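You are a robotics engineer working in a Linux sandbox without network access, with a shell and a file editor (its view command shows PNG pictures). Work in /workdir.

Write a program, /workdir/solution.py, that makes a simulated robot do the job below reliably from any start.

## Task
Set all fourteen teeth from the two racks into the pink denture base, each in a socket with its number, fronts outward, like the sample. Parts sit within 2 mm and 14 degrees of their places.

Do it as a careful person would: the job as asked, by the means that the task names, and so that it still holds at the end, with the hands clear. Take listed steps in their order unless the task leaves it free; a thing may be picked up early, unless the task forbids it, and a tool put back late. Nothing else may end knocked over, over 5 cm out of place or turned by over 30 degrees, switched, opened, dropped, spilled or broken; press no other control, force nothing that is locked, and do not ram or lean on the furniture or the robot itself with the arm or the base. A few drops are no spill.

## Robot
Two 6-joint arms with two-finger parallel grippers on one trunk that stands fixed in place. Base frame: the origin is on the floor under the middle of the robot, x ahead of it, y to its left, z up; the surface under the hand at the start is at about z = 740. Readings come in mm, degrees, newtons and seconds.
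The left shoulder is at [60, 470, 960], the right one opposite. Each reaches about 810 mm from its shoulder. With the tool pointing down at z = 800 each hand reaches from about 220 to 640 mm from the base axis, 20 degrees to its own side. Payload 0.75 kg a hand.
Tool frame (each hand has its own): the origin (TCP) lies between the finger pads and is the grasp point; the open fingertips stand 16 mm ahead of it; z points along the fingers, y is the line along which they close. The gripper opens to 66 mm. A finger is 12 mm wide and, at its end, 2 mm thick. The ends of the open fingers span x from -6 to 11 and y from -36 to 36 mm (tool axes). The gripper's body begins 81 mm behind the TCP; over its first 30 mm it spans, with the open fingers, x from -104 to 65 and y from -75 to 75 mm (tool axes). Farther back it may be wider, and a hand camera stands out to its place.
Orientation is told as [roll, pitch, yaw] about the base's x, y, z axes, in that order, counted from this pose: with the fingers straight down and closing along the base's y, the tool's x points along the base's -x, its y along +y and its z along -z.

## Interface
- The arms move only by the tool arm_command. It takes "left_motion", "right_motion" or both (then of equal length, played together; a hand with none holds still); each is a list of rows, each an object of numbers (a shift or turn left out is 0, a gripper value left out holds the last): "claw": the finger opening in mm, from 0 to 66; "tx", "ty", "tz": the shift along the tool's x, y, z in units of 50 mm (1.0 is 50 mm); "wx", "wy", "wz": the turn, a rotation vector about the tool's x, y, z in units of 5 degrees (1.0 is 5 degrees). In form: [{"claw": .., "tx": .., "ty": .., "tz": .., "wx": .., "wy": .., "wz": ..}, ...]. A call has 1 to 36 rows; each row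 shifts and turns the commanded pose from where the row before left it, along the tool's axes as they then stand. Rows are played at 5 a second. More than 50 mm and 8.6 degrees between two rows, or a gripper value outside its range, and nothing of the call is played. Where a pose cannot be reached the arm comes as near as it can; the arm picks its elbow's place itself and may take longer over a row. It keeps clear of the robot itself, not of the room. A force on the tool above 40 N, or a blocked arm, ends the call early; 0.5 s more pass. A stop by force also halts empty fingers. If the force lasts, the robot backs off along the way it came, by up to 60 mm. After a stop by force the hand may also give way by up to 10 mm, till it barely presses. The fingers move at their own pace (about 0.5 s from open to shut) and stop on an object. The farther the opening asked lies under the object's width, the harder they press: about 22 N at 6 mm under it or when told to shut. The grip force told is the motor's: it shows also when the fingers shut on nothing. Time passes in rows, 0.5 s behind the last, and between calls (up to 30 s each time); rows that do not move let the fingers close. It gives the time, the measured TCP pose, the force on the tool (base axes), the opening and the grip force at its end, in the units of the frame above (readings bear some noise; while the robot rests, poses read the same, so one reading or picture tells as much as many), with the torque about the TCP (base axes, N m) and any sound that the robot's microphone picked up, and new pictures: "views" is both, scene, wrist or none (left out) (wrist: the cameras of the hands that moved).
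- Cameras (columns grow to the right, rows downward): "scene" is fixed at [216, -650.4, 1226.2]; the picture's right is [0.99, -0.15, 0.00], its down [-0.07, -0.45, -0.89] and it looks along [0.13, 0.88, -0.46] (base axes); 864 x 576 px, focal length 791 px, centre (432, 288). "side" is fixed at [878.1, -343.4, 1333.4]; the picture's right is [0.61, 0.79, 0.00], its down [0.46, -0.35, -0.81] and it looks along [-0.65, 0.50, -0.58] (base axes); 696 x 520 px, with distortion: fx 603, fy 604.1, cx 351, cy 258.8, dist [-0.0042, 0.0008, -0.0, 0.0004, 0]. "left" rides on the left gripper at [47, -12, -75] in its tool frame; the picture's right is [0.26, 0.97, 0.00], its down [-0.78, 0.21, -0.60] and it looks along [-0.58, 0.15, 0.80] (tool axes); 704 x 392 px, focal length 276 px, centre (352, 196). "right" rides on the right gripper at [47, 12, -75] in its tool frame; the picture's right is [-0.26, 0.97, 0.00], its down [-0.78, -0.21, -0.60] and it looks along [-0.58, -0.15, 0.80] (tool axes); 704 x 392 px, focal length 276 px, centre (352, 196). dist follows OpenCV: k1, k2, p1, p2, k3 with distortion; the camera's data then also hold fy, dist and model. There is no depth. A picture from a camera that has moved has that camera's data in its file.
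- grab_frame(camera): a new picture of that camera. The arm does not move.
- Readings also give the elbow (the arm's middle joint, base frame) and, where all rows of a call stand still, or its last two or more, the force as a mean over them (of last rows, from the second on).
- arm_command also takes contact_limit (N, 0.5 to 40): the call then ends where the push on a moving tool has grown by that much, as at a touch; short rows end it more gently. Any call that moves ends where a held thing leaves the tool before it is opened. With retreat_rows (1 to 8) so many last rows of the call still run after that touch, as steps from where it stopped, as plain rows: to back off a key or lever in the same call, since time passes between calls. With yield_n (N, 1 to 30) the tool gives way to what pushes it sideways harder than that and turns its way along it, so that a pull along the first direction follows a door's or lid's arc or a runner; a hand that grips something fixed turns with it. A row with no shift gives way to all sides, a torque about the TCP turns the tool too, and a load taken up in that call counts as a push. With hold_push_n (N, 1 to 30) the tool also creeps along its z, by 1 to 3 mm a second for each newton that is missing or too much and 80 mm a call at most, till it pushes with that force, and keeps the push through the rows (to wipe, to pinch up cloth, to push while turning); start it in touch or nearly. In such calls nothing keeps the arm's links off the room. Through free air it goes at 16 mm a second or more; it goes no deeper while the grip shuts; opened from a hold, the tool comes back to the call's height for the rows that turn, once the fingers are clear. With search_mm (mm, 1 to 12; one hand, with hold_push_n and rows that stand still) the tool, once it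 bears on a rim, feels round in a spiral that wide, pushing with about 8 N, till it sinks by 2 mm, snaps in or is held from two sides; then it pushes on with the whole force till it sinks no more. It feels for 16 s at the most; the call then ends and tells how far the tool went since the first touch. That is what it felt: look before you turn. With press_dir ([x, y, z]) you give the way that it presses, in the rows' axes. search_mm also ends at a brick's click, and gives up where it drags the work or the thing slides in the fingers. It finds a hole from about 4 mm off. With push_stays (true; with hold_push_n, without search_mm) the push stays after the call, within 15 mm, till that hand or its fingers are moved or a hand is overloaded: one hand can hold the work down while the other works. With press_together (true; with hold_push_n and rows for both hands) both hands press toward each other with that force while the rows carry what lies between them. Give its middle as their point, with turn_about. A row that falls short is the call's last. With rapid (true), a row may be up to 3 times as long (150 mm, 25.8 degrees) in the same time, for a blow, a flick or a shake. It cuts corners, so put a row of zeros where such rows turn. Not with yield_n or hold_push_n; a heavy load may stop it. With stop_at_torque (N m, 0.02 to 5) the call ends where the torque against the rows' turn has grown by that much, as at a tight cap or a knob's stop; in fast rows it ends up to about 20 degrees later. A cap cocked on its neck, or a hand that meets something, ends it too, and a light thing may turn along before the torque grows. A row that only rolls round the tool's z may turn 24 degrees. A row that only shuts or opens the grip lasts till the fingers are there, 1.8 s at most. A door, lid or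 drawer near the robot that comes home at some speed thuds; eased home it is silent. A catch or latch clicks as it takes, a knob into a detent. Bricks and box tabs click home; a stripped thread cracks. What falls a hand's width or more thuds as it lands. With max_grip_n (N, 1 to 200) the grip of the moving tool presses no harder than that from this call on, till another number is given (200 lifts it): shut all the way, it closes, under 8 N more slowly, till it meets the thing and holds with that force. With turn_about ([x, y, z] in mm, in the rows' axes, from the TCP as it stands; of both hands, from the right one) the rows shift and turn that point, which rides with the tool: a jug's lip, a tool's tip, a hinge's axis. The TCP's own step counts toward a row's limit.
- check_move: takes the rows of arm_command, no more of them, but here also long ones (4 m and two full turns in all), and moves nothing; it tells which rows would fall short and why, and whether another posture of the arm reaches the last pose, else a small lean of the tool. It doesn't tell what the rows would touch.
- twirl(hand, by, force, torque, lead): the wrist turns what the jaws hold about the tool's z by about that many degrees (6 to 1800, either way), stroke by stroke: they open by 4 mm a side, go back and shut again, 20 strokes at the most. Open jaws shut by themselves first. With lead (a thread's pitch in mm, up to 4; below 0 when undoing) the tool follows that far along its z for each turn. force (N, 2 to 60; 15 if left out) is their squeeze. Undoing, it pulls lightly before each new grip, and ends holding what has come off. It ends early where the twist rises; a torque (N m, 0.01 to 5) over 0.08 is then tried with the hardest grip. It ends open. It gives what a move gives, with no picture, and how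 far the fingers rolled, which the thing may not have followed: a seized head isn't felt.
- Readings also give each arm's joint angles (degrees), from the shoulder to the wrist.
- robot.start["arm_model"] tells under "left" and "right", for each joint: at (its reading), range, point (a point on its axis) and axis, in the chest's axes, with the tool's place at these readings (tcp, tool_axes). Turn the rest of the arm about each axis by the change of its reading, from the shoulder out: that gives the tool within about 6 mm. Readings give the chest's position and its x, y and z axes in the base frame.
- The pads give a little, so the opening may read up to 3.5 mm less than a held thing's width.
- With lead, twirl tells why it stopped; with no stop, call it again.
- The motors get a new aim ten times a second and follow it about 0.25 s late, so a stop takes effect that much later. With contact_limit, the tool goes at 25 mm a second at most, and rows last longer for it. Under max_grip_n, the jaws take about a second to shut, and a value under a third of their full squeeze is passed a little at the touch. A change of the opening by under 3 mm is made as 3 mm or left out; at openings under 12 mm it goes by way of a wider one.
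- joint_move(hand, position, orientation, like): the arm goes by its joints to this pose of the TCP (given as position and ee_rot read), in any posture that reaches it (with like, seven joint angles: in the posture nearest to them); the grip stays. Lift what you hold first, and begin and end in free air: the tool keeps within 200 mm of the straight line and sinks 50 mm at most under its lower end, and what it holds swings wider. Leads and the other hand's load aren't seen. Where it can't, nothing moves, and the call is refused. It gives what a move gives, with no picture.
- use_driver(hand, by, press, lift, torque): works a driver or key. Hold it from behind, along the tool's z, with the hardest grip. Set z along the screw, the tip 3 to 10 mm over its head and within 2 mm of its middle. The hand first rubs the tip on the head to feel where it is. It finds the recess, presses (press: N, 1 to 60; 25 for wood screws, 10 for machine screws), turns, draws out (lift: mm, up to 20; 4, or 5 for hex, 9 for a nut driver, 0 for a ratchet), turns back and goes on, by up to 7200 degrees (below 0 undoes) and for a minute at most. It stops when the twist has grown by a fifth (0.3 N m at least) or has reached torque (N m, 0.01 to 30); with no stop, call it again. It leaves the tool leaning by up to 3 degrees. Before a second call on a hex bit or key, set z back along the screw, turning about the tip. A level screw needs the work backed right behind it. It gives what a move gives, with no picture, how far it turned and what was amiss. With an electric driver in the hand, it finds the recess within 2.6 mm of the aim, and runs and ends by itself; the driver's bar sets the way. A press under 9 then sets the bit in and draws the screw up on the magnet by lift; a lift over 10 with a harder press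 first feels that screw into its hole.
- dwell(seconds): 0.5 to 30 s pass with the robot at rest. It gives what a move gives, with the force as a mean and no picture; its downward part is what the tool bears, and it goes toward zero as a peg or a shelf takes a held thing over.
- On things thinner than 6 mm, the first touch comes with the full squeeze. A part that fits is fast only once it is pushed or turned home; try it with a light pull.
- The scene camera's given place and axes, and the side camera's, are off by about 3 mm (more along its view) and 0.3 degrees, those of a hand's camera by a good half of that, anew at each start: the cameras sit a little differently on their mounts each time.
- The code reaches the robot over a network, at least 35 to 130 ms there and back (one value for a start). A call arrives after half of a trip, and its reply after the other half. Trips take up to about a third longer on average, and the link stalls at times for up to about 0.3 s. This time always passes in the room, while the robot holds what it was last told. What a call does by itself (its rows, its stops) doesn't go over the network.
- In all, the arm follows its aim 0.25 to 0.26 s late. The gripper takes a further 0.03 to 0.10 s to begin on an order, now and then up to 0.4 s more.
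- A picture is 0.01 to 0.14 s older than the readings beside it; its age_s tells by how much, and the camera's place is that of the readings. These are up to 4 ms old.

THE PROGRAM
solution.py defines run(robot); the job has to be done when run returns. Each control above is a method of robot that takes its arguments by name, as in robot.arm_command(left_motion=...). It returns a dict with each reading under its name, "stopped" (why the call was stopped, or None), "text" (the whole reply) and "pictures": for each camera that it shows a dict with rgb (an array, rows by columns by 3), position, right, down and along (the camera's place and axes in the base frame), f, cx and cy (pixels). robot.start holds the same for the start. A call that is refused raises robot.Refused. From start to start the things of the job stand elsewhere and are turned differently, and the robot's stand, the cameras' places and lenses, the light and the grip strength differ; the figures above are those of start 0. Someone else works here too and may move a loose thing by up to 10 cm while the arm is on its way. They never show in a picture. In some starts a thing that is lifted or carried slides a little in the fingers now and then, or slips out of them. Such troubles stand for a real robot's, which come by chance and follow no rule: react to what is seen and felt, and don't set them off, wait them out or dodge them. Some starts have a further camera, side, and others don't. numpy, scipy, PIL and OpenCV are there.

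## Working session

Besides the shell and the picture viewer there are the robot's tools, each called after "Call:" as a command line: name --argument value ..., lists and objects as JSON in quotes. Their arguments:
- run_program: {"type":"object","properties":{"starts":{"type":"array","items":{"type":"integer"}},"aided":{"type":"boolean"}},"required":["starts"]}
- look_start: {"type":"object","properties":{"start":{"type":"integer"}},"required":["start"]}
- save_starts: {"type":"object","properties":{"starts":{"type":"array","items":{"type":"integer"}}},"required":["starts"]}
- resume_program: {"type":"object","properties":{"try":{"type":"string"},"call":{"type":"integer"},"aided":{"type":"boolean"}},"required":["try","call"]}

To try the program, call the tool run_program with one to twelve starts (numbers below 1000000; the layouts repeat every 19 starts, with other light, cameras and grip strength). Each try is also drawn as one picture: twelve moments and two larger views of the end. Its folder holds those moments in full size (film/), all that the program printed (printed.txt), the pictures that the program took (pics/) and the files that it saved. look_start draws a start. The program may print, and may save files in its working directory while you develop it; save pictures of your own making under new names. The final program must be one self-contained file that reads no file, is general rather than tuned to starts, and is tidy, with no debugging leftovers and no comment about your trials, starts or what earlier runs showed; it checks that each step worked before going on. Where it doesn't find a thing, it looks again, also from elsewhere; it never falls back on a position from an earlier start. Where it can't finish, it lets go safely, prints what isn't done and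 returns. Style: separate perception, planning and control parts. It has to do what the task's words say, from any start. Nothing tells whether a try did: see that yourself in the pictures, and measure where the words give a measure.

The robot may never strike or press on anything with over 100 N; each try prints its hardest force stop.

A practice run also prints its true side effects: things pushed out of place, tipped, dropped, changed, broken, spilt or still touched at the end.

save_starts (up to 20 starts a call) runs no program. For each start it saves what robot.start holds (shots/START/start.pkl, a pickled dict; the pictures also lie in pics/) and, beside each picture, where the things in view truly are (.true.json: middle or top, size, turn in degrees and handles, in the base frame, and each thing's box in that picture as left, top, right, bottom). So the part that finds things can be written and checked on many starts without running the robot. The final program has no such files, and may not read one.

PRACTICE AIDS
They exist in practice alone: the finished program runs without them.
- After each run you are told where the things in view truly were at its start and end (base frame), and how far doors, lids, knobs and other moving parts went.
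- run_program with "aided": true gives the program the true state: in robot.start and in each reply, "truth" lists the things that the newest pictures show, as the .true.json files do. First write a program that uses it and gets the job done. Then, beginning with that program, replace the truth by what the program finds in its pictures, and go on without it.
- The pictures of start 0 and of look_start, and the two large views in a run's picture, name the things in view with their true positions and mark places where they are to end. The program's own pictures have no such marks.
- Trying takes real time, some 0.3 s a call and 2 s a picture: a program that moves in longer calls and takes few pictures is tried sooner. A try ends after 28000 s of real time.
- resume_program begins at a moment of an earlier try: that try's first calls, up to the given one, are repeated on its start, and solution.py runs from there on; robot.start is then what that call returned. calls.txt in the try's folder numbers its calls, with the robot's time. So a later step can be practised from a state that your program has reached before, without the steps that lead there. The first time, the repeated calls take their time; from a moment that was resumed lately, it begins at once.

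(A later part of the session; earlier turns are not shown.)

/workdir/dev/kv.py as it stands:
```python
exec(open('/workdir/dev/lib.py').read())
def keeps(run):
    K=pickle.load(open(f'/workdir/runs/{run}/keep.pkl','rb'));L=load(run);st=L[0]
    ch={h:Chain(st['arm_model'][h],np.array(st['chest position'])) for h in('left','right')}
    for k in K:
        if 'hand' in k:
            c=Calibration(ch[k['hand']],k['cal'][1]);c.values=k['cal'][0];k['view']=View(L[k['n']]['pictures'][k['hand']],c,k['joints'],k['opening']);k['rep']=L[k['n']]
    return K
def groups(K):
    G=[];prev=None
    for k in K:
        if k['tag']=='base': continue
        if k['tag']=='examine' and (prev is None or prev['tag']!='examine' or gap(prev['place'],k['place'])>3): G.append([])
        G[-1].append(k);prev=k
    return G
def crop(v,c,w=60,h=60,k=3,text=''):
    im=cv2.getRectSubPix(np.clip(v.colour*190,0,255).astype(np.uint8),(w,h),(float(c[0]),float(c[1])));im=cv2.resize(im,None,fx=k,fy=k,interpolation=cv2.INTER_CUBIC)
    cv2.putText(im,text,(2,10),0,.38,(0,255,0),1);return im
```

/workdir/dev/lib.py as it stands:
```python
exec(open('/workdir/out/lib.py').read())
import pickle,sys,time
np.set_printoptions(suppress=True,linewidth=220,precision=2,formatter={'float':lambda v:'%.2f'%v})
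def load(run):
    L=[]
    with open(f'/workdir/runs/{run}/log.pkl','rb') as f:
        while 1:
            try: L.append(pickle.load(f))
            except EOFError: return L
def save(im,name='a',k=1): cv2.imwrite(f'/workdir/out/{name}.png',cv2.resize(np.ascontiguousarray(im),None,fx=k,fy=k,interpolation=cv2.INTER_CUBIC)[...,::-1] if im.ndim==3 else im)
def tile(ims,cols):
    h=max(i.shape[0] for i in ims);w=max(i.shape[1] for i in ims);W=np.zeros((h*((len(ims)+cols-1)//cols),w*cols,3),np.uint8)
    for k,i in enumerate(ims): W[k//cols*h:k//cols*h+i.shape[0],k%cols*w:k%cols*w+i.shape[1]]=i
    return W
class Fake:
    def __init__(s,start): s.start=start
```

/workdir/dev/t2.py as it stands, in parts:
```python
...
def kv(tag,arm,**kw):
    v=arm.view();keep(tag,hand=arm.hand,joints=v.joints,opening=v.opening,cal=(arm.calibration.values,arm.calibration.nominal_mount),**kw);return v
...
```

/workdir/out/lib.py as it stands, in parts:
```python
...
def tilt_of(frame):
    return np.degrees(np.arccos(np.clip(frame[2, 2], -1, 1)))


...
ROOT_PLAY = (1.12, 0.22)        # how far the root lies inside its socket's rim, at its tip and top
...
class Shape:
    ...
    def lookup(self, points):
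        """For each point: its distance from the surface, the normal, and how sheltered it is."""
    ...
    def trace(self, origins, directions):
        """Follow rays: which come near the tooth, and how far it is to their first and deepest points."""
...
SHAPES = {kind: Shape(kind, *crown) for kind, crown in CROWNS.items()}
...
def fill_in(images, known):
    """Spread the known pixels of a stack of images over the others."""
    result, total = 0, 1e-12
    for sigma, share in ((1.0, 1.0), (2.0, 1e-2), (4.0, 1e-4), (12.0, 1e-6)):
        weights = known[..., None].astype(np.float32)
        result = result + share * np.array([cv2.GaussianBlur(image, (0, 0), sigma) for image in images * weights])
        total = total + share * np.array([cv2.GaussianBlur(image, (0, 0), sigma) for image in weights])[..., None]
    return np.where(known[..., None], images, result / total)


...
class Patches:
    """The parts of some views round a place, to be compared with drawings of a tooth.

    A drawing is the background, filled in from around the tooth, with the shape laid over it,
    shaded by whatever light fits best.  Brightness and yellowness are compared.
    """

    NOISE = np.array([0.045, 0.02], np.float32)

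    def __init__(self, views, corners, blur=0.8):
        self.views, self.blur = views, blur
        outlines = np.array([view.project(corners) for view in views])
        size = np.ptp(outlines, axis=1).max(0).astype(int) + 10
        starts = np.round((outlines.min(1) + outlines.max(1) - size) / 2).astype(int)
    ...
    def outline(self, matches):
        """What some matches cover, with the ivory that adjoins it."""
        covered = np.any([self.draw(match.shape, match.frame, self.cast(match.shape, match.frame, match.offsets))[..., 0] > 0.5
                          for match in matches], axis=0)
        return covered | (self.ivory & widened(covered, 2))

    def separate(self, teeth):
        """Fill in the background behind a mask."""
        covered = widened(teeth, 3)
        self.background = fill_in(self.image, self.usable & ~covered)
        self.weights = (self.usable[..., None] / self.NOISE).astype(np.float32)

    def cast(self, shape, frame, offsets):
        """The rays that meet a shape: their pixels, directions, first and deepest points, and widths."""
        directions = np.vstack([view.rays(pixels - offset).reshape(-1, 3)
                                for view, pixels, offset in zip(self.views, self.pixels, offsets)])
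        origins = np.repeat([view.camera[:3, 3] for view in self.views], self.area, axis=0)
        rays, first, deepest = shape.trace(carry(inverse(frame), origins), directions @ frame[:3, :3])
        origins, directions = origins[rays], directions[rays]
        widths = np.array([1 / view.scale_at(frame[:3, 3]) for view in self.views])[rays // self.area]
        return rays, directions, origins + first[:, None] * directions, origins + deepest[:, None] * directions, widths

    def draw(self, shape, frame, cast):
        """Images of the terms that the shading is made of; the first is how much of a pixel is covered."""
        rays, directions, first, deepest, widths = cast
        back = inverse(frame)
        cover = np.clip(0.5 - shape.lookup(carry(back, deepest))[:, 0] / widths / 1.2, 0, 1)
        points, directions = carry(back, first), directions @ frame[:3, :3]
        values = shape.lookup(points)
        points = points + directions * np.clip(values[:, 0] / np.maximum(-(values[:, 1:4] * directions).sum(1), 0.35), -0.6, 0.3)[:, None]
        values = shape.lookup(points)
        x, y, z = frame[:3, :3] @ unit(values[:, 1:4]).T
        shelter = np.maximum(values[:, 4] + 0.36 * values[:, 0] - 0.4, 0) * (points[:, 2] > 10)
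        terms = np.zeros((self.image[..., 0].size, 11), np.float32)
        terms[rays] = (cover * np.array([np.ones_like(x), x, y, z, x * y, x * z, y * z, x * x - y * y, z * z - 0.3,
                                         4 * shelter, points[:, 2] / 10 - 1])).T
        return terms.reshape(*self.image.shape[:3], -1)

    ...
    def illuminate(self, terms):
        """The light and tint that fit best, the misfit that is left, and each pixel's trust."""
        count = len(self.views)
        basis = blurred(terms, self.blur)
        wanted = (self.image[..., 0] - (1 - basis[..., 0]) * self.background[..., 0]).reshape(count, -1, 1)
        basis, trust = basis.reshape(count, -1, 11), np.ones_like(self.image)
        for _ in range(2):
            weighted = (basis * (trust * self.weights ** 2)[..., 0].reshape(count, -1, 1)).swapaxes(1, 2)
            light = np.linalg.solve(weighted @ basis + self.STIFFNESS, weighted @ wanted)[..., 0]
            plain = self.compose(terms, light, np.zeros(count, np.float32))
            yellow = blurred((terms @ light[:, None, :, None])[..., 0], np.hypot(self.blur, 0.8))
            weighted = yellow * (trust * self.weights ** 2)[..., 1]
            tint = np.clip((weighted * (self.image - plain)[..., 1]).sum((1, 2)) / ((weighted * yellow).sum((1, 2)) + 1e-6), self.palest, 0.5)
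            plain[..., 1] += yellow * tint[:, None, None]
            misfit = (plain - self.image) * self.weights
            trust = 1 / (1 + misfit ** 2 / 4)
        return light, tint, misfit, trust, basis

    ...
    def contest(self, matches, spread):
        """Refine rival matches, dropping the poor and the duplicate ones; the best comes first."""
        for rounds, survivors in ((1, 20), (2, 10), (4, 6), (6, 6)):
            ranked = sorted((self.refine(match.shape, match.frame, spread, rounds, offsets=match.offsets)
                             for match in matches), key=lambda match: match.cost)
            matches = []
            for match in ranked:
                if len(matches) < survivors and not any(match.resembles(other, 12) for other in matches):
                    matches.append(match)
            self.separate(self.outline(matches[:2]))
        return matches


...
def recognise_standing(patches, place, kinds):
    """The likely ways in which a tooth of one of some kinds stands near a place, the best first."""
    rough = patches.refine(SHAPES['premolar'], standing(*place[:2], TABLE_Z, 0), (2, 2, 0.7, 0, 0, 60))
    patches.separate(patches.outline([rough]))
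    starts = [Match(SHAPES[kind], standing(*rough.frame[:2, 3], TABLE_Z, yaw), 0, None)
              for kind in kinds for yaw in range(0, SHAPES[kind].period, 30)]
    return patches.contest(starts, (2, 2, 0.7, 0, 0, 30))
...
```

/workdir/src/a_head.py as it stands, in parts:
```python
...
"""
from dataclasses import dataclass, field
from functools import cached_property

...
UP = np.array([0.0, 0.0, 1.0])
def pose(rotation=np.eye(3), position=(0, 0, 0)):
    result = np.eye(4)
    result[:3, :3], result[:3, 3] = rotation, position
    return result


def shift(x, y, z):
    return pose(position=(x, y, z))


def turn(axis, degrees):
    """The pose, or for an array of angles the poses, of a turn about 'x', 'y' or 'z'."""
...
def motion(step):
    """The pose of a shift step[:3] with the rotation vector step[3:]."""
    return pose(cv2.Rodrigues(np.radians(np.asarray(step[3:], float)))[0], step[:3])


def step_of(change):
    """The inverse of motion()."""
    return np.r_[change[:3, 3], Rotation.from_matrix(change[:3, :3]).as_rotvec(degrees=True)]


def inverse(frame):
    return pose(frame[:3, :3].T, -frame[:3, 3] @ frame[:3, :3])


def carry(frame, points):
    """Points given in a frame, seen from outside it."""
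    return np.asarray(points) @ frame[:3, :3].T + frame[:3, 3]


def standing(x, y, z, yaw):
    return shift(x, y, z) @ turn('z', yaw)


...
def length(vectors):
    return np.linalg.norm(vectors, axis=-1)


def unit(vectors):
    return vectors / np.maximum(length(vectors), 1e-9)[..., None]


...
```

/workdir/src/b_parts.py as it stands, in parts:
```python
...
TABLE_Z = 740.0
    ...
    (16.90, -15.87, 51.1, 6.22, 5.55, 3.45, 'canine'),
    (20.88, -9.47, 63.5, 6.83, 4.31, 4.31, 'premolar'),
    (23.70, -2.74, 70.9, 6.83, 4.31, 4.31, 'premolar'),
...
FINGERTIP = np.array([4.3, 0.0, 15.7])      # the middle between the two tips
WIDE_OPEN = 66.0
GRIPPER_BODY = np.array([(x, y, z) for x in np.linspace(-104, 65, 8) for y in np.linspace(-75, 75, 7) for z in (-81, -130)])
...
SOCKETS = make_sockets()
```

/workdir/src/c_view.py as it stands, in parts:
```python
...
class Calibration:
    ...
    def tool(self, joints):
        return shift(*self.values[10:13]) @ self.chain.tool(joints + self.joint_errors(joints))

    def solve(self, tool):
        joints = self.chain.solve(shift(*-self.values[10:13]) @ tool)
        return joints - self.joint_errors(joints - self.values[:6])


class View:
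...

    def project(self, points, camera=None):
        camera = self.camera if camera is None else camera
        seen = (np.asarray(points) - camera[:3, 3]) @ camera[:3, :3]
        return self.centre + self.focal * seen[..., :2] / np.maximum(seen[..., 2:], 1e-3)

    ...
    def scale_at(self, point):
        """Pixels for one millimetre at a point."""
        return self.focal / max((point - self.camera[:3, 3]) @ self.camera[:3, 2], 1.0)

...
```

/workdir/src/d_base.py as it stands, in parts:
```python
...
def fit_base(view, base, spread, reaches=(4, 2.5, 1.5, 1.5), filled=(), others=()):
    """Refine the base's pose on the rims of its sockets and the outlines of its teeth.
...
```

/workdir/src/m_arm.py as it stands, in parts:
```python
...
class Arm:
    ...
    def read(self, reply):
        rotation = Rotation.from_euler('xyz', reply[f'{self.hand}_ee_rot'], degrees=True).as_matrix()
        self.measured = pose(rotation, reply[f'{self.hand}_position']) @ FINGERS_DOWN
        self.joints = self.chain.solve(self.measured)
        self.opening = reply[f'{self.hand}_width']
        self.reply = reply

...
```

```bash
cd /workdir; cp src/f_fit.py dev/f_fit_old.py; cat dev/d5.py; cat dev/teeth.py; cat > src/f_fit.py <<'EOF'
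# ======================================================================================
# Perception: fitting a tooth's shape to pictures
# ======================================================================================

def blurred(images, sigma):
    """Blur a stack of images with any number of channels."""
    return cv2.GaussianBlur(images.reshape(-1, *images.shape[2:]), (0, 0), sigma).reshape(images.shape)


def widened(masks, radius):
    disc = cv2.getStructuringElement(cv2.MORPH_ELLIPSE, (2 * radius + 1, 2 * radius + 1))
    return np.array([cv2.dilate(mask.astype(np.uint8), disc) > 0 for mask in masks])


def fill_in(images, known):
    """Spread the known pixels of a stack of images over the others."""
    weights = known[..., None].astype(np.float32)
    layers = np.concatenate([images * weights, weights], -1)
    spread = sum(share * np.array([cv2.GaussianBlur(layer, (0, 0), sigma) for layer in layers])
                 for sigma, share in ((1.0, 1.0), (2.0, 1e-2), (4.0, 1e-4), (12.0, 1e-6)))
    return np.where(known[..., None], images, spread[..., :-1] / (spread[..., -1:] + 1e-14))


@dataclass(eq=False)
class Match:
    """A shape near an expected pose, and how badly it fits some pictures there."""
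    shape: Shape
    expected: np.ndarray
    hinge: np.ndarray       # the axes, in the tooth's frame, along and about which it may be off
    spread: tuple           # by how much it may be off
    change: np.ndarray = field(default_factory=lambda: np.zeros(6))
    offsets: np.ndarray = None      # for each view, pixels by which it lies off its calibration
    cost: float = np.inf

    @property
    def frame(self):
        return self.expected @ self.hinge @ motion(self.change) @ inverse(self.hinge)

    @property
    def middle(self):
        return carry(self.frame, (0, 0, self.shape.height / 2))

    def resembles(self, other, degrees):
        change = inverse(self.frame) @ other.frame
        return other.shape is self.shape and length(self.middle - other.middle) < 4 and any(
            length(step_of(change @ turn('z', yaw))[3:]) < degrees for yaw in range(0, 360, self.shape.period))


class Patches:
    """The parts of some views round a place, to be compared with drawings of a tooth.

    A drawing is the background, filled in from around the tooth, with the shape laid over it,
    shaded by whatever light fits best.  Brightness, yellowness and redness are compared.
    """

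    CHANNELS = np.array([[0.3, 0.5, 1], [0.6, 0.5, -1], [0.1, -1, 0]], np.float32)
    NOISE = np.array([0.045, 0.02, 0.04], np.float32)
    BLUR = (0.75, 1.1)      # of brightness and of colour, in pixels
    STIFFNESS = np.diag([0.1, 20, 20, 20] + [100] * 7).astype(np.float32)       # against uneven light
    DOUBT = 8.0             # the cost of being off by as much as expected

    def __init__(self, views, corners, slack=0.8):
        """corners enclose the place; slack is by how many pixels each view may be off."""
        self.views, self.slack = views, slack
        outlines = np.array([view.project(corners) for view in views])
        size = np.minimum(np.ptp(outlines, axis=1).max(0).astype(int) + 10, 150)
        starts = np.round((outlines.min(1) + outlines.max(1) - size) / 2).astype(int)
        self.pixels = starts[:, None, None] + np.indices(size).T
        self.area = size.prod()
        self.image = blurred(self.cut([view.colour for view in views]) @ self.CHANNELS, 0.5)
        self.usable = ~self.cut([view.finger_mask for view in views]) & np.array(
            [np.all((pixels >= 0) & (pixels < view.size), -1) for view, pixels in zip(views, self.pixels)])
        smooth = blurred(self.image, 0.8)
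        ratio = smooth[..., 1] / (smooth[..., 0] + 0.1)
        usual = np.median(ratio, axis=(1, 2), keepdims=True)
        marked = 0.45 * np.percentile(ratio - usual, 96, axis=(1, 2), keepdims=True)
        self.ivory = (ratio - usual > np.clip(marked, 0.04, 0.1)) & (smooth[..., 2] < 0.3 * smooth[..., 0])
        self.palest = np.stack([np.minimum(usual.ravel(), 0.05) + 0.08, np.zeros(len(views))], -1)
        self.separate(self.ivory)

    def cut(self, images):
        cells = [np.clip(pixels, 0, view.size - 1) for view, pixels in zip(self.views, self.pixels)]
        return np.array([image[cell[..., 1], cell[..., 0]] for image, cell in zip(images, cells)])

    def cover(self, shape, frame, offsets=None):
        """The pixels that a shape covers."""
        return self.draw(shape, frame, self.cast(shape, frame, offsets))[..., 0] > 0.5

    def outline(self, matches):
        """What some matches cover, with the ivory that adjoins it."""
        covered = np.any([self.cover(match.shape, match.frame, match.offsets) for match in matches], axis=0)
        return covered | (self.ivory & widened(covered, 2))

    def separate(self, teeth):
        """Fill in the background behind a mask."""
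        self.background = fill_in(self.image, self.usable & ~widened(teeth, 3))
        self.weights = (self.usable[..., None] / self.NOISE).astype(np.float32)

    def cast(self, shape, frame, offsets):
        """The rays that meet a shape: their pixels, directions, first and deepest points, and widths."""
        pixels = self.pixels if offsets is None else self.pixels - offsets[:, None, None]
        directions = np.vstack([view.rays(own).reshape(-1, 3) for view, own in zip(self.views, pixels)])
        origins = np.repeat([view.camera[:3, 3] for view in self.views], self.area, axis=0)
        rays, first, deepest = shape.trace(carry(inverse(frame), origins), directions @ frame[:3, :3])
        origins, directions = origins[rays], directions[rays]
        widths = np.array([1 / view.scale_at(frame[:3, 3]) for view in self.views])[rays // self.area]
        return rays, directions, origins + first[:, None] * directions, origins + deepest[:, None] * directions, widths

    def draw(self, shape, frame, cast):
        """Images of the terms that the shading is made of; the first is how much of a pixel is covered."""
        rays, directions, first, deepest, widths = cast
        back = inverse(frame)
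        cover = np.clip(0.5 - shape.lookup(carry(back, deepest))[:, 0] / widths / 1.2, 0, 1)
        points, directions = carry(back, first), directions @ frame[:3, :3]
        values = shape.lookup(points)
        facing = np.maximum(-(values[:, 1:4] * directions).sum(1), 0.35)
        points = points + directions * np.clip(values[:, 0] / facing, -0.6, 0.3)[:, None]
        values = shape.lookup(points)
        x, y, z = frame[:3, :3] @ unit(values[:, 1:4]).T
        shelter = np.maximum(values[:, 4] + 0.36 * values[:, 0] - 0.4, 0) * (points[:, 2] > 10)
        terms = np.zeros((self.usable.size, len(self.STIFFNESS)), np.float32)
        terms[rays] = (cover * np.array([np.ones_like(x), x, y, z, x * y, x * z, y * z, x * x - y * y, z * z - 0.3,
                                         4 * shelter, points[:, 2] / 10 - 1])).T
        return terms.reshape(*self.usable.shape, -1)

    def layers(self, terms, light):
        """The lit tooth and what it leaves of the background, each blurred as the three channels are."""
        both = np.stack([(terms @ light[:, None, :, None])[..., 0], terms[..., 0]], -1)
        sharp, soft = (blurred(both, sigma) for sigma in self.BLUR)
        tooth, cover = np.moveaxis(np.stack([sharp, soft, soft], -1), -2, 0)
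        return tooth, (1 - cover) * self.background

    def illuminate(self, terms):
        """The light and tint that fit best, the misfit that is left, and each pixel's trust."""
        count = len(self.views)
        basis = blurred(terms, self.BLUR[0])
        wanted = (self.image[..., 0] - (1 - basis[..., 0]) * self.background[..., 0]).reshape(count, -1, 1)
        basis, trust = basis.reshape(count, self.area, -1), np.ones_like(self.image)
        for _ in range(2):
            weights = trust * self.weights ** 2
            weighted = (basis * weights[..., 0].reshape(count, -1, 1)).swapaxes(1, 2)
            light = np.linalg.solve(weighted @ basis + self.STIFFNESS, weighted @ wanted)[..., 0]
            tooth, rest = self.layers(terms, light)
            tint = (weights * tooth * (self.image - rest)).sum((1, 2)) / ((weights * tooth ** 2).sum((1, 2)) + 1e-6)
            tint = np.c_[np.ones(count), np.clip(tint[:, 1:], self.palest, 0.5)].astype(np.float32)[:, None, None]
            misfit = (tooth * tint + rest - self.image) * self.weights
            trust = 1 / (1 + misfit ** 2 / 4)
        return light, tint, misfit, trust, basis

    def slopes(self, match, free, cast, light, tint, trust, basis):
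        """How the misfit changes with the free coordinates of a match, less what the light could explain."""
        def drawing(step):
            frame = replace(match, change=match.change + step).frame
            tooth, rest = self.layers(self.draw(match.shape, frame, cast), light)
            return tooth * tint + rest

        count, root, start = len(self.views), self.weights * np.sqrt(trust), drawing(0)
        steps = np.diag([0.1] * 3 + [1.0] * 3)[free]
        columns = np.stack([(drawing(step) - start) * root / float(step.sum()) for step in steps], -1)
        columns = columns.reshape(count, self.area, 3, -1)
        basis = basis * root[..., 0].reshape(count, -1, 1)
        across = basis.swapaxes(1, 2)
        columns[:, :, 0] -= basis @ np.linalg.solve(across @ basis + self.STIFFNESS, across @ columns[:, :, 0])
        return columns.reshape(count, -1, len(free))

    def refine(self, match, rounds=6):
        """Improve a match."""
        count, free = len(self.views), np.flatnonzero(match.spread)
        scales = np.r_[np.take(match.spread, free), np.full(2 * count, self.slack)]
        x = np.r_[match.change[free], np.zeros(2 * count) if match.offsets is None else match.offsets.ravel()] / scales
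        best = None
        for remaining in range(rounds, -1, -1):
            change, offsets = np.split(x * scales, [len(free)])
            match = replace(match, change=change @ np.eye(6)[free], offsets=offsets.reshape(-1, 2))
            cast = self.cast(match.shape, match.frame, match.offsets)
            light, tint, misfit, trust, basis = self.illuminate(self.draw(match.shape, match.frame, cast))
            match.cost = float(4 * np.log1p(misfit ** 2 / 4).sum() + self.DOUBT * x @ x)
            gain = np.inf if best is None else best.cost - match.cost
            best = match if gain > 0 else best
            if not remaining or abs(gain) < 0.001 * match.cost:
                return best
            slopes = self.slopes(match, free, cast, light, tint, trust, basis)
            jacobian = np.zeros((count, slopes.shape[1], len(x)), np.float32)
            jacobian[..., :len(free)] = slopes
            for index, view in enumerate(self.views):
                across = (match.expected @ match.hinge)[:3, :3].T @ view.camera[:3, :2] / view.scale_at(match.middle)
                jacobian[index, :, len(free) + 2 * index:][:, :2] = slopes[index, :, :3] @ across
            jacobian = jacobian.reshape(-1, len(x)) * scales
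            x = x - 1.2 * np.linalg.solve(jacobian.T @ jacobian + self.DOUBT * np.eye(len(x)),
                                          jacobian.T @ (misfit * np.sqrt(trust)).ravel() + self.DOUBT * x)

    def contest(self, matches, likeness=12):
        """Refine rival matches, dropping the poor and the duplicate ones; the best comes first."""
        for rounds, survivors in ((1, 20), (2, 10), (4, 6), (6, 6)):
            ranked = sorted((self.refine(match, rounds) for match in matches), key=lambda match: match.cost)
            matches = []
            for match in ranked:
                if len(matches) < survivors and not any(match.resembles(other, likeness) for other in matches):
                    matches.append(match)
            self.separate(self.outline([match for match in matches[:2] if match.cost < 1.5 * matches[0].cost]))
        return matches

    def unexplained(self, match):
        """The cost of a match as a share of the cost of there being no tooth."""
        return match.cost / (4 * np.log1p(((self.background - self.image) * self.weights) ** 2 / 4).sum())


def hull(frame, margin=0.0):
    """Points that enclose any tooth in a pose."""
    ring = [carry(turn('z', yaw), (5.5 + margin, 0, 0)) for yaw in range(0, 360, 45)]
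    return carry(frame, [point + z * UP for point in ring for z in (-1 - margin, 18 + margin)])


def upright(shape, place, yaw):
    """The guess that a tooth stands on the table."""
    return Match(shape, standing(*place[:2], TABLE_Z, yaw), shift(0, 0, 8), (2, 2, 0.7, 0, 0, 40))


def recognise_standing(patches, place, kinds):
    """The likely ways in which a tooth of one of some kinds stands near a place, the best first."""
    rough = patches.refine(upright(SHAPES['premolar'], place, 0))
    patches.separate(patches.outline([rough]))
    return patches.contest([upright(SHAPES[kind], rough.middle, yaw)
                            for kind in kinds for yaw in range(0, SHAPES[kind].period, 30)])


def fit_in_hand(views, shape, expected, spread):
    """The pose of a held tooth in the tool's frame.  spread is told about the grip, in the tool's axes."""
    patches = Patches([view.from_tool() for view in views], hull(expected, 2), slack=0.05)
    guess = Match(shape, expected, inverse(expected) @ shift(*GRIP_POINT), spread)
    starts = [replace(guess, change=np.r_[0, 0, 0, 1.2 * np.multiply(way, spread[3:5]), 0])
              for way in ((0, 0), (1, 0), (-1, 0), (0, 1), (0, -1))]
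    patches.separate(np.any([patches.cover(shape, start.frame) for start in starts], axis=0))
    match = patches.contest(starts, 4)[0]
    return match, patches

EOF
python3 - <<'EOF'
import re
p='/workdir/src/a_head.py';s=open(p).read()
s=s.replace("from dataclasses import dataclass, field\n","from copy import copy\nfrom dataclasses import dataclass, field, replace\n");open(p,'w').write(s)
p='/workdir/src/b_parts.py';s=open(p).read()
s=s.replace("WIDE_OPEN = 66.0","GRIP_POINT = FINGERTIP - (0, 0, 1.5)\nWIDE_OPEN = 66.0");open(p,'w').write(s)
p='/workdir/src/c_view.py';s=open(p).read()
s=s.replace('''    def project(self, points, camera=None):''','''    def from_tool(self):
        """The same view with the tool's frame for the world."""
        view = copy(self)
        view.tool, view.camera = np.eye(4), self.calibration.mount
        return view

    def project(self, points, camera=None):''');open(p,'w').write(s)
EOF
cat >> dev/kv.py <<'EOF'
def rgb(im): return np.clip(im@np.linalg.inv(Patches.CHANNELS)*190,0,255).astype(np.uint8)
def picture(P,m,k=3,text=''):
    cast=P.cast(m.shape,m.frame,m.offsets);terms=P.draw(m.shape,m.frame,cast);light,tint,mis,_,_=P.illuminate(terms);t,r=P.layers(terms,light);D=t*tint+r;out=[]
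    for i,v in enumerate(P.views):
        a=cv2.resize(rgb(P.image[i]),None,fx=k,fy=k,interpolation=cv2.INTER_CUBIC);b=cv2.resize(rgb(D[i]*P.usable[i][...,None]),None,fx=k,fy=k,interpolation=cv2.INTER_CUBIC)
        c=cv2.resize(terms[i,...,0],None,fx=k,fy=k,interpolation=cv2.INTER_CUBIC)>.5;e=c&~(cv2.erode(c.astype(np.uint8),np.ones((3,3)))>0);o=a.copy();o[e]=(0,255,255)
        out.append(np.hstack([o,b]))
    im=np.hstack(out);cv2.putText(im,text,(2,10),0,.38,(0,255,0),1);return im
EOF
cat > dev/f3.py <<'EOF'
exec(open('/workdir/dev/kv.py').read())
ims=[]
for run in sys.argv[1:]:
  for i,g in enumerate(groups(keeps(run))):
    d={k['tag']:k for k in g}
    if 'lift' not in d: continue
    sh=SHAPES[d['lift']['kind']];R=[];t=time.time()
    for tag in('lift','grip','over'):
        m,P=fit_in_hand([d[tag]['view']],sh,d['lift']['held'],(.8,.35,.6,8,10,6));R.append(m)
        if tag=='lift': ims.append(picture(P,m,2,'%d'%i));u=P.unexplained(m)
    print(i,sh.kind[:7],'u %.2f'%u,R[0].change,'tip',R[0].frame[:3,3]-R[0].expected[:3,3],'| grip',R[1].frame[:3,3]-R[0].frame[:3,3],(R[1].change-R[0].change)[3:].round(),'over',R[2].frame[:3,3]-R[0].frame[:3,3],(R[2].change-R[0].change)[3:].round(),'%.1f'%(time.time()-t))
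save(tile(ims,5))
EOF
dev/build.sh t2; export OMP_NUM_THREADS=1; python3 dev/f3.py 010_start0 010_start14
```

```text
exec(open('dev/teeth.py').read())
for sub in eval(sys.argv[1]):
    R=[];t0=time.time()
    for s in(0,8,12):
        for o in pickle.load(open(f'out/crops_009_start{s}.pkl','rb')):
            if o['truth']['tilt']>5: continue
            P=Patches([cview(o['W'][i]) for i in sub],standing_hull(o['p']),blur=.75);M=recognise_standing(P,o['p'],KINDS);m=M[0]
            e=wrap((yaw_of(m.frame)-o['truth']['yaw']-o['dyaw'])*360/m.shape.period)*m.shape.period/360
            alt=([x for x in M if not x.resembles(m,35)]+M[-1:])[0]
            null=P.cost((P.background-P.image)*P.weights)
            R.append((m.shape.kind==o['truth']['name'] and abs(e)<20,e,alt.cost/m.cost,m.cost/null,KINDS.index(o['truth']['name']),s))
    R=np.array(R);ok=R[:,0]>0;print(sub,'wrong',R[~ok].tolist(),'t %.1f'%((time.time()-t0)/len(R)))
    for k in range(5): r=R[ok&(R[:,4]==k)];print('   ',KINDS[k],'yaw rms %.1f max %.1f'%(np.sqrt((r[:,1]**2).mean()),np.abs(r[:,1]).max()),'margin',np.sort(r[:,2])[:3],'cost/null max %.2f'%r[:,3].max(),flush=True)
exec(open('/workdir/dev/lib.py').read())
import json,os
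KINDS=['central incisor','lateral incisor','canine','premolar','molar']
INIT={
'central incisor':dict(root=[5.6,6.4,3.7,.6],lumps=[[0,0,10.3,2.9,2.8,4.0,2.3,0],[0,-.8,13.2,3.5,1.5,3.8,3,0]],hollows=[[0,3.2,14.5,2.8,2.8,3.5,2,0]]),
'lateral incisor':dict(root=[4.95,4.95,2.9,.6],lumps=[[0,0,10.0,2.3,2.6,3.6,2.3,0],[0,-.7,12.6,2.65,1.4,3.4,3,0]],hollows=[[0,3.0,13.8,2.1,2.6,3.1,2,0]]),
'canine':dict(root=[6.15,5.5,3.4,.6],lumps=[[0,0,11,3.2,3.3,4.6,2.2,0],[0,-.5,13.5,2.7,2.2,4.5,2,0]],hollows=[[0,3.8,14.5,2.4,2.3,3,2,0]]),
'premolar':dict(root=[6.8,4.25,4.25,.6],lumps=[[0,0,10.5,2.8,4,3.4,2.3,0],[0,-1.8,12.7,2.3,2,3,2,0],[0,1.8,12.7,2.3,2,3,2,0]],hollows=[[0,0,16,8,1.2,2.3,1.3,0]]),
'molar':dict(root=[8,7.05,7.05,.6],lumps=[[0,0,10.3,4.4,4.9,3.3,2.6,0],[1.9,-2.2,12.4,2.2,2.3,2.6,2,0],[1.9,2.2,12.4,2.2,2.3,2.6,2,0]],hollows=[[0,0,15.5,10,1.4,2.6,1.3,0],[0,0,15.8,1.2,10,2.2,1.3,0]]),
}
def params(kind):
    f=f'/workdir/out/shape_{kind[:4]}.json'
    return json.load(open(f)) if os.path.exists(f) else INIT[kind]
def mk(kind,p=None):
    return SHAPES[kind]
def cview(w):
    v=View(w['pic']);v.__dict__['colour']=w['colour'];v.__dict__['finger_mask']=w['mask'];return v
def box(p,r=5.2,lo=-9,hi=9): return p+np.array([[r*np.cos(a),r*np.sin(a),z] for a in np.arange(8)*np.pi/4 for z in(lo,hi)])
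def picture(P,m):
    terms=P.draw(m.shape,m.frame,P.cast(m.shape,m.frame,m.offsets));light,tint,mis,tr,b=P.illuminate(terms);d=P.compose(terms,light,tint)
    def rgb(a): return (np.stack([a[...,0]+a[...,1]*.25,a[...,0],a[...,0]-a[...,1]*.9],-1)*190).clip(0,255).astype(np.uint8)
    r=(np.stack([mis[...,0],mis[...,0]*.5+mis[...,1]*.5,mis[...,1]],-1)*25+128).clip(0,255).astype(np.uint8)
    return np.vstack([np.hstack(list(x)) for x in(rgb(P.image),rgb(d),r)])
0 molar u 0.09 [-0.11 0.27 0.45 -0.38 1.18 -2.70] tip [0.14 0.34 0.44] | grip [-0.22 -0.11 0.16] [0.00 -0.00 2.00] over [0.12 -0.05 0.01] [0.00 -0.00 -1.00] 2.2
1 molar u 0.11 [-0.61 0.48 0.90 0.92 1.68 -0.47] tip [-0.26 0.29 0.92] | grip [1.01 -0.04 -0.47] [0.00 4.00 -2.00] over [-0.12 1.23 0.98] [-8.00 6.00 2.00] 2.7
2 molar u 0.11 [0.05 0.38 0.17 1.17 1.99 1.83] tip [0.44 0.16 0.15] | grip [0.13 -0.42 -0.20] [2.00 1.00 -0.00] over [-0.09 0.12 0.70] [-1.00 -0.00 -0.00] 1.9
3 molar u 0.06 [0.20 -0.29 0.35 -0.23 -0.25 0.28] tip [0.15 -0.23 0.36] | grip [0.69 0.00 -0.49] [1.00 3.00 1.00] over [0.40 0.16 0.36] [-1.00 3.00 -3.00] 2.5
4 premola u 0.09 [-0.18 0.29 0.50 -1.00 0.81 3.46] tip [-0.03 0.48 0.50] | grip [0.86 -0.68 -0.21] [3.00 3.00 1.00] over [0.27 -0.20 -0.51] [2.00 0.00 -2.00] 2.0
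5 premola u 0.08 [-0.13 0.30 0.41 3.35 1.40 -1.30] tip [0.15 -0.39 0.38] | grip [0.36 -0.25 -0.62] [1.00 -0.00 0.00] over [0.23 0.07 -0.13] [1.00 1.00 -7.00] 2.1
6 premola u 0.12 [0.24 -0.30 0.51 -5.87 1.06 -0.52] tip [0.45 0.84 0.48] | grip [-0.23 0.74 0.12] [-6.00 1.00 5.00] over [-0.10 -0.70 0.05] [10.00 -0.00 -4.00] 1.9
7 lateral u 0.06 [1.01 0.18 0.29 -0.45 2.35 1.76] tip [1.42 0.36 0.15] | grip [0.04 0.08 0.03] [-1.00 -0.00 -1.00] over [0.66 0.15 -0.65] [-4.00 2.00 -3.00] 2.5
8 lateral u 0.07 [0.20 -0.23 -0.07 0.57 -0.31 3.32] tip [0.11 -0.15 -0.04] | grip [0.21 -0.00 0.07] [-0.00 2.00 0.00] over [2.42 0.74 -0.63] [-3.00 11.00 -2.00] 2.3
9 premola u 0.06 [-0.21 -0.20 0.37 0.17 0.52 -0.33] tip [-0.12 -0.25 0.34] | grip [0.07 0.01 0.20] [0.00 1.00 2.00] over [3.18 1.05 -2.17] [-5.00 12.00 -1.00] 2.6
10 central u 0.05 [0.18 -0.23 -0.18 1.47 2.18 -0.04] tip [0.64 -0.54 -0.14] | grip [-0.11 0.11 0.15] [-0.00 0.00 1.00] over [-0.27 0.18 -0.04] [-1.00 -1.00 3.00] 1.4
11 central u 0.07 [-0.31 -0.13 0.45 -3.04 0.27 -1.52] tip [-0.25 0.45 0.42] | grip [-0.07 -0.28 -0.27] [2.00 -1.00 1.00] over [0.41 -0.15 -0.59] [1.00 0.00 -1.00] 2.5
12 canine u 0.07 [-0.28 0.34 -0.06 13.62 -1.28 -0.38] tip [-0.57 -2.69 -0.28] | grip [-0.15 -0.28 0.04] [2.00 -0.00 -1.00] over [-0.41 1.06 -0.40] [-4.00 -2.00 -0.00] 2.3
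13 canine u 0.07 [-0.09 0.22 0.37 -2.52 3.44 -1.98] tip [0.55 0.42 -0.10] | grip [-0.15 0.06 -0.23] [-2.00 -2.00 -1.00] over [0.70 0.29 -0.59] [-1.00 4.00 1.00] 3.6
0 molar u 0.06 [-0.47 0.61 1.32 1.45 0.81 -0.29] tip [-0.30 0.30 1.31] | grip [0.38 -0.18 -0.85] [1.00 1.00 1.00] over [0.18 0.52 -0.30] [-6.00 0.00 1.00] 2.7
1 molar u 0.10 [-0.36 0.56 1.35 15.37 4.40 5.60] tip [0.67 -2.60 1.01] | grip [0.97 0.45 -0.64] [-2.00 4.00 -3.00] over [-0.77 1.50 -0.08] [-8.00 -4.00 -3.00] 3.5
2 molar u 0.07 [0.36 0.43 0.52 -0.07 -1.76 0.63] tip [0.01 0.50 0.67] | grip [0.50 -0.04 0.00] [-0.00 3.00 1.00] over [0.26 0.10 -0.44] [-2.00 -0.00 -3.00] 4.0
3 molar u 0.11 [-0.54 -0.25 0.73 -1.20 1.00 -1.04] tip [-0.33 0.01 0.73] | grip [1.66 -0.54 0.03] [3.00 9.00 3.00] over [2.30 0.52 0.21] [-2.00 13.00 7.00] 2.8
4 lateral u 0.11 [0.06 0.24 -0.09 -10.49 0.87 1.61] tip [0.22 2.44 -0.19] | grip [0.06 0.26 0.16] [-3.00 -1.00 4.00] over [0.10 0.41 0.14] [-4.00 -1.00 3.00] 3.0
5 premola u 0.06 [0.50 0.34 -0.94 1.82 -1.00 0.07] tip [0.31 -0.01 -0.87] | grip [-0.01 0.09 0.55] [0.00 1.00 3.00] over [0.07 0.02 0.60] [1.00 2.00 3.00] 2.9
6 lateral u 0.12 [-0.24 -0.37 0.80 -15.13 4.48 12.42] tip [0.29 3.38 0.08] | grip [-0.02 -0.18 -0.26] [2.00 -5.00 -4.00] over [-0.14 0.01 0.15] [-2.00 -5.00 -4.00] 2.7
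7 premola u 0.11 [-0.20 -0.54 -0.13 -21.29 -3.64 2.78] tip [-0.87 2.58 -1.15] | grip [-0.51 0.31 -0.64] [-3.00 -3.00 0.00] over [0.82 1.02 -0.68] [-8.00 3.00 2.00] 2.2
8 premola u 0.04 [0.00 -0.21 0.28 -1.24 0.29 0.35] tip [0.06 0.05 0.27] | grip [0.08 -0.32 -0.22] [2.00 -0.00 -1.00] over [-0.07 -0.18 0.01] [2.00 0.00 -2.00] 1.5
9 premola u 0.06 [0.03 -0.24 0.09 -8.07 1.12 -10.66] tip [0.45 1.72 -0.03] | grip [0.02 -0.81 -0.04] [3.00 1.00 12.00] over [0.53 -0.19 -0.49] [-3.00 3.00 4.00] 2.3
11 central u 0.05 [0.08 0.07 0.03 -1.87 -1.25 0.94] tip [-0.17 0.50 0.09] | grip [0.69 -0.04 0.06] [1.00 4.00 2.00] over [0.36 0.06 0.16] [0.00 3.00 4.00] 2.5
12 canine u 0.04 [-0.26 0.17 0.64 -0.12 0.58 0.80] tip [-0.14 0.24 0.61] | grip [0.08 -0.04 -0.58] [2.00 -1.00 3.00] over [0.31 0.13 -0.21] [0.00 2.00 4.00] 2.7
```

View /workdir/out/a.png

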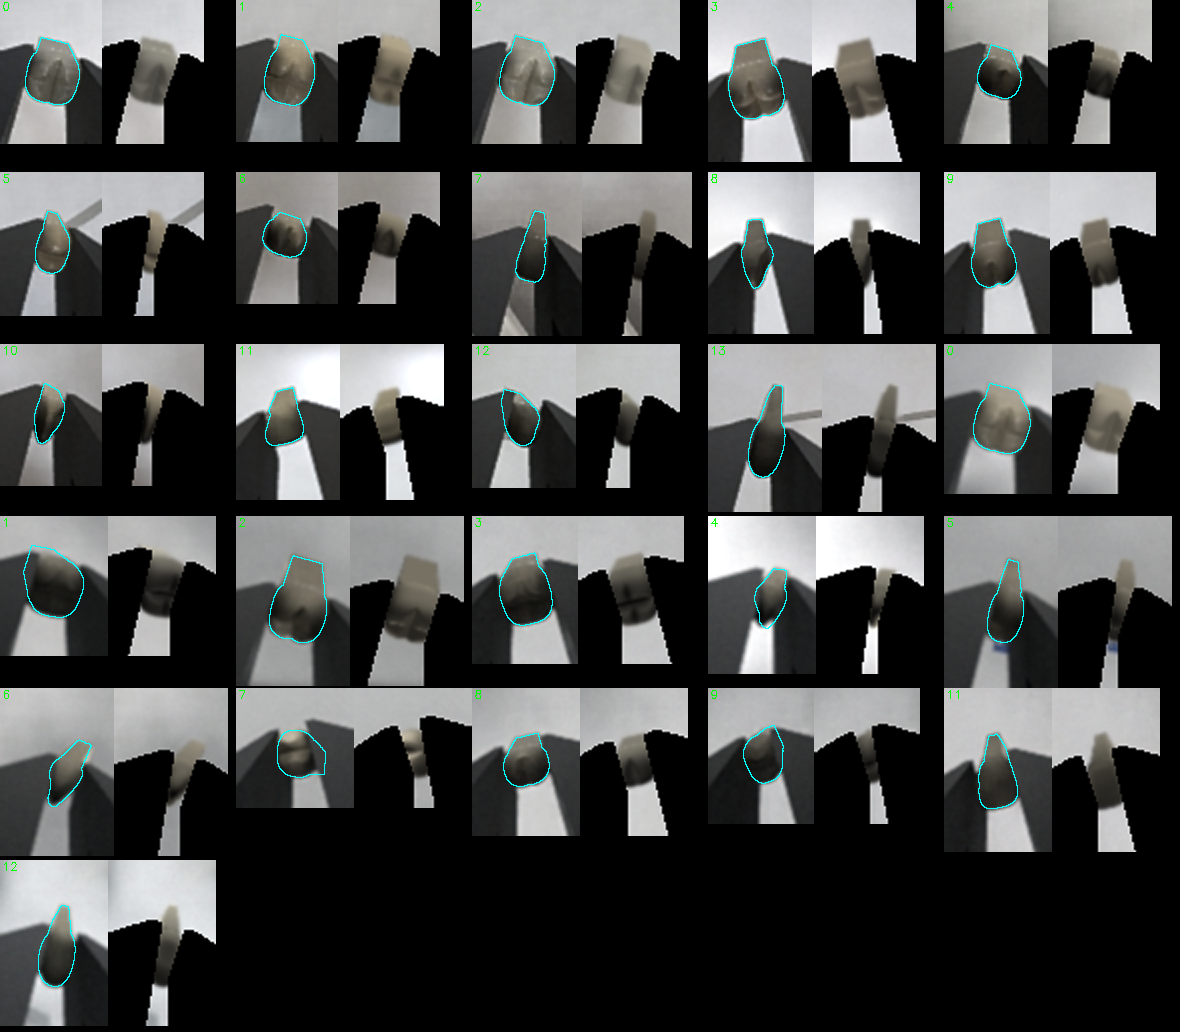

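```bash
cd /workdir; cat > dev/f4.py <<'EOF'
exec(open('/workdir/dev/kv.py').read())
def poly(im,px,c,k,col,w=56,h=64):
    cv2.polylines(im,[np.round(((px-c+[(w-1)/2,(h-1)/2]+.5)*k-.5)*16).astype(np.int32)],True,col,1,cv2.LINE_AA,4)
def tipquad(s,z=0): 
    r=carry(inverse(s.frame),s.rim);return r-np.sign(r)*np.interp(z,(0,8),ROOT_PLAY)+[0,0,z]
ims=[];run=sys.argv[1];K=keeps(run);G=groups(K);B0=K[0]['base']
for i in eval(sys.argv[2]):
    g=G[i];d={k['tag']:k for k in g}
    sh=SHAPES[d['lift']['kind']];m,P=fit_in_hand([d['lift']['view']],sh,d['lift']['held'],(.8,.35,.6,8,10,6));held=m.frame
    s=next(s for s in SOCKETS if s.name==d['after']['socket']);F=[s for s in SOCKETS if s.name in d['hover']['filled']];b=d['after']['base']
    for k in [k for k in g if k['tag'] in('hover','low','down','deeper')][:5]:
        v=k['view'];c=v.project(carry(v.tool,[4.3,0,21]));im=crop(v,c,56,64,5,'%d %s'%(i,k['tag']))
        b2,n=fit_base(v,b,(.7,.7,.7,.05,.05,.1),(2,1.5),filled=F,others=[(sh,inverse(b)@v.tool@held)])
        for q in SOCKETS: poly(im,v.project(carry(b2,q.rim)),c,5,(0,255,255))
        poly(im,v.project(carry(v.tool@held,tipquad(s))),c,5,(255,255,0));ims.append(im)
        print(i,k['tag'],n,step_of(inverse(b)@b2)[:3],'tip',carry(inverse(b2@s.frame)@v.tool,held[:3,3]),'tilt %.1f'%tilt_of(v.tool@held))
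    while len(ims)%5: ims.append(np.zeros((9,9,3),np.uint8))
save(tile(ims,5))
EOF
export OMP_NUM_THREADS=1; python3 dev/f4.py 010_start0 "[3,4,7,13]"
```

```text
3 hover 62 [-0.01 -0.03 0.08] tip [1.28 0.81 15.42] tilt 0.6
3 low 76 [0.09 -0.02 0.11] tip [0.50 0.30 2.95] tilt 0.9
3 down 96 [0.13 0.12 -0.30] tip [-1.03 0.05 -0.21] tilt 0.8
3 low 88 [0.07 -0.14 -0.16] tip [0.64 -0.00 2.74] tilt 0.7
3 down 78 [-0.14 -0.04 -0.31] tip [0.27 -0.78 -1.31] tilt 0.3
4 hover 85 [-0.10 0.04 0.12] tip [0.74 0.38 10.30] tilt 1.1
4 low 65 [-0.18 0.04 -0.13] tip [0.68 1.27 2.46] tilt 1.6
4 down 78 [0.31 -0.06 -0.02] tip [-0.60 -0.91 -3.72] tilt 1.2
7 hover 71 [-0.03 -0.05 0.06] tip [-1.79 -2.31 9.57] tilt 2.8
7 low 53 [0.03 0.17 0.05] tip [0.72 -1.26 1.57] tilt 2.8
7 down 40 [0.08 0.18 -0.50] tip [-0.28 -1.42 -1.48] tilt 2.7
7 low 55 [0.30 0.25 -0.04] tip [0.63 -1.41 1.77] tilt 2.5
7 down 38 [-0.03 -0.11 -0.13] tip [-1.13 -1.29 -1.93] tilt 2.7
13 hover 31 [0.58 -0.64 -0.41] tip [-0.46 4.29 9.84] tilt 4.2
13 low 15 [-0.29 0.05 -0.01] tip [1.18 -0.18 2.75] tilt 4.0
13 down 19 [-0.13 -0.26 -0.01] tip [0.94 1.56 -1.37] tilt 4.4
13 low 22 [0.20 -0.44 -0.32] tip [0.77 -0.50 3.37] tilt 3.9
13 down 22 [-0.35 -0.43 -0.09] tip [0.18 0.19 -1.18] tilt 4.2
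```

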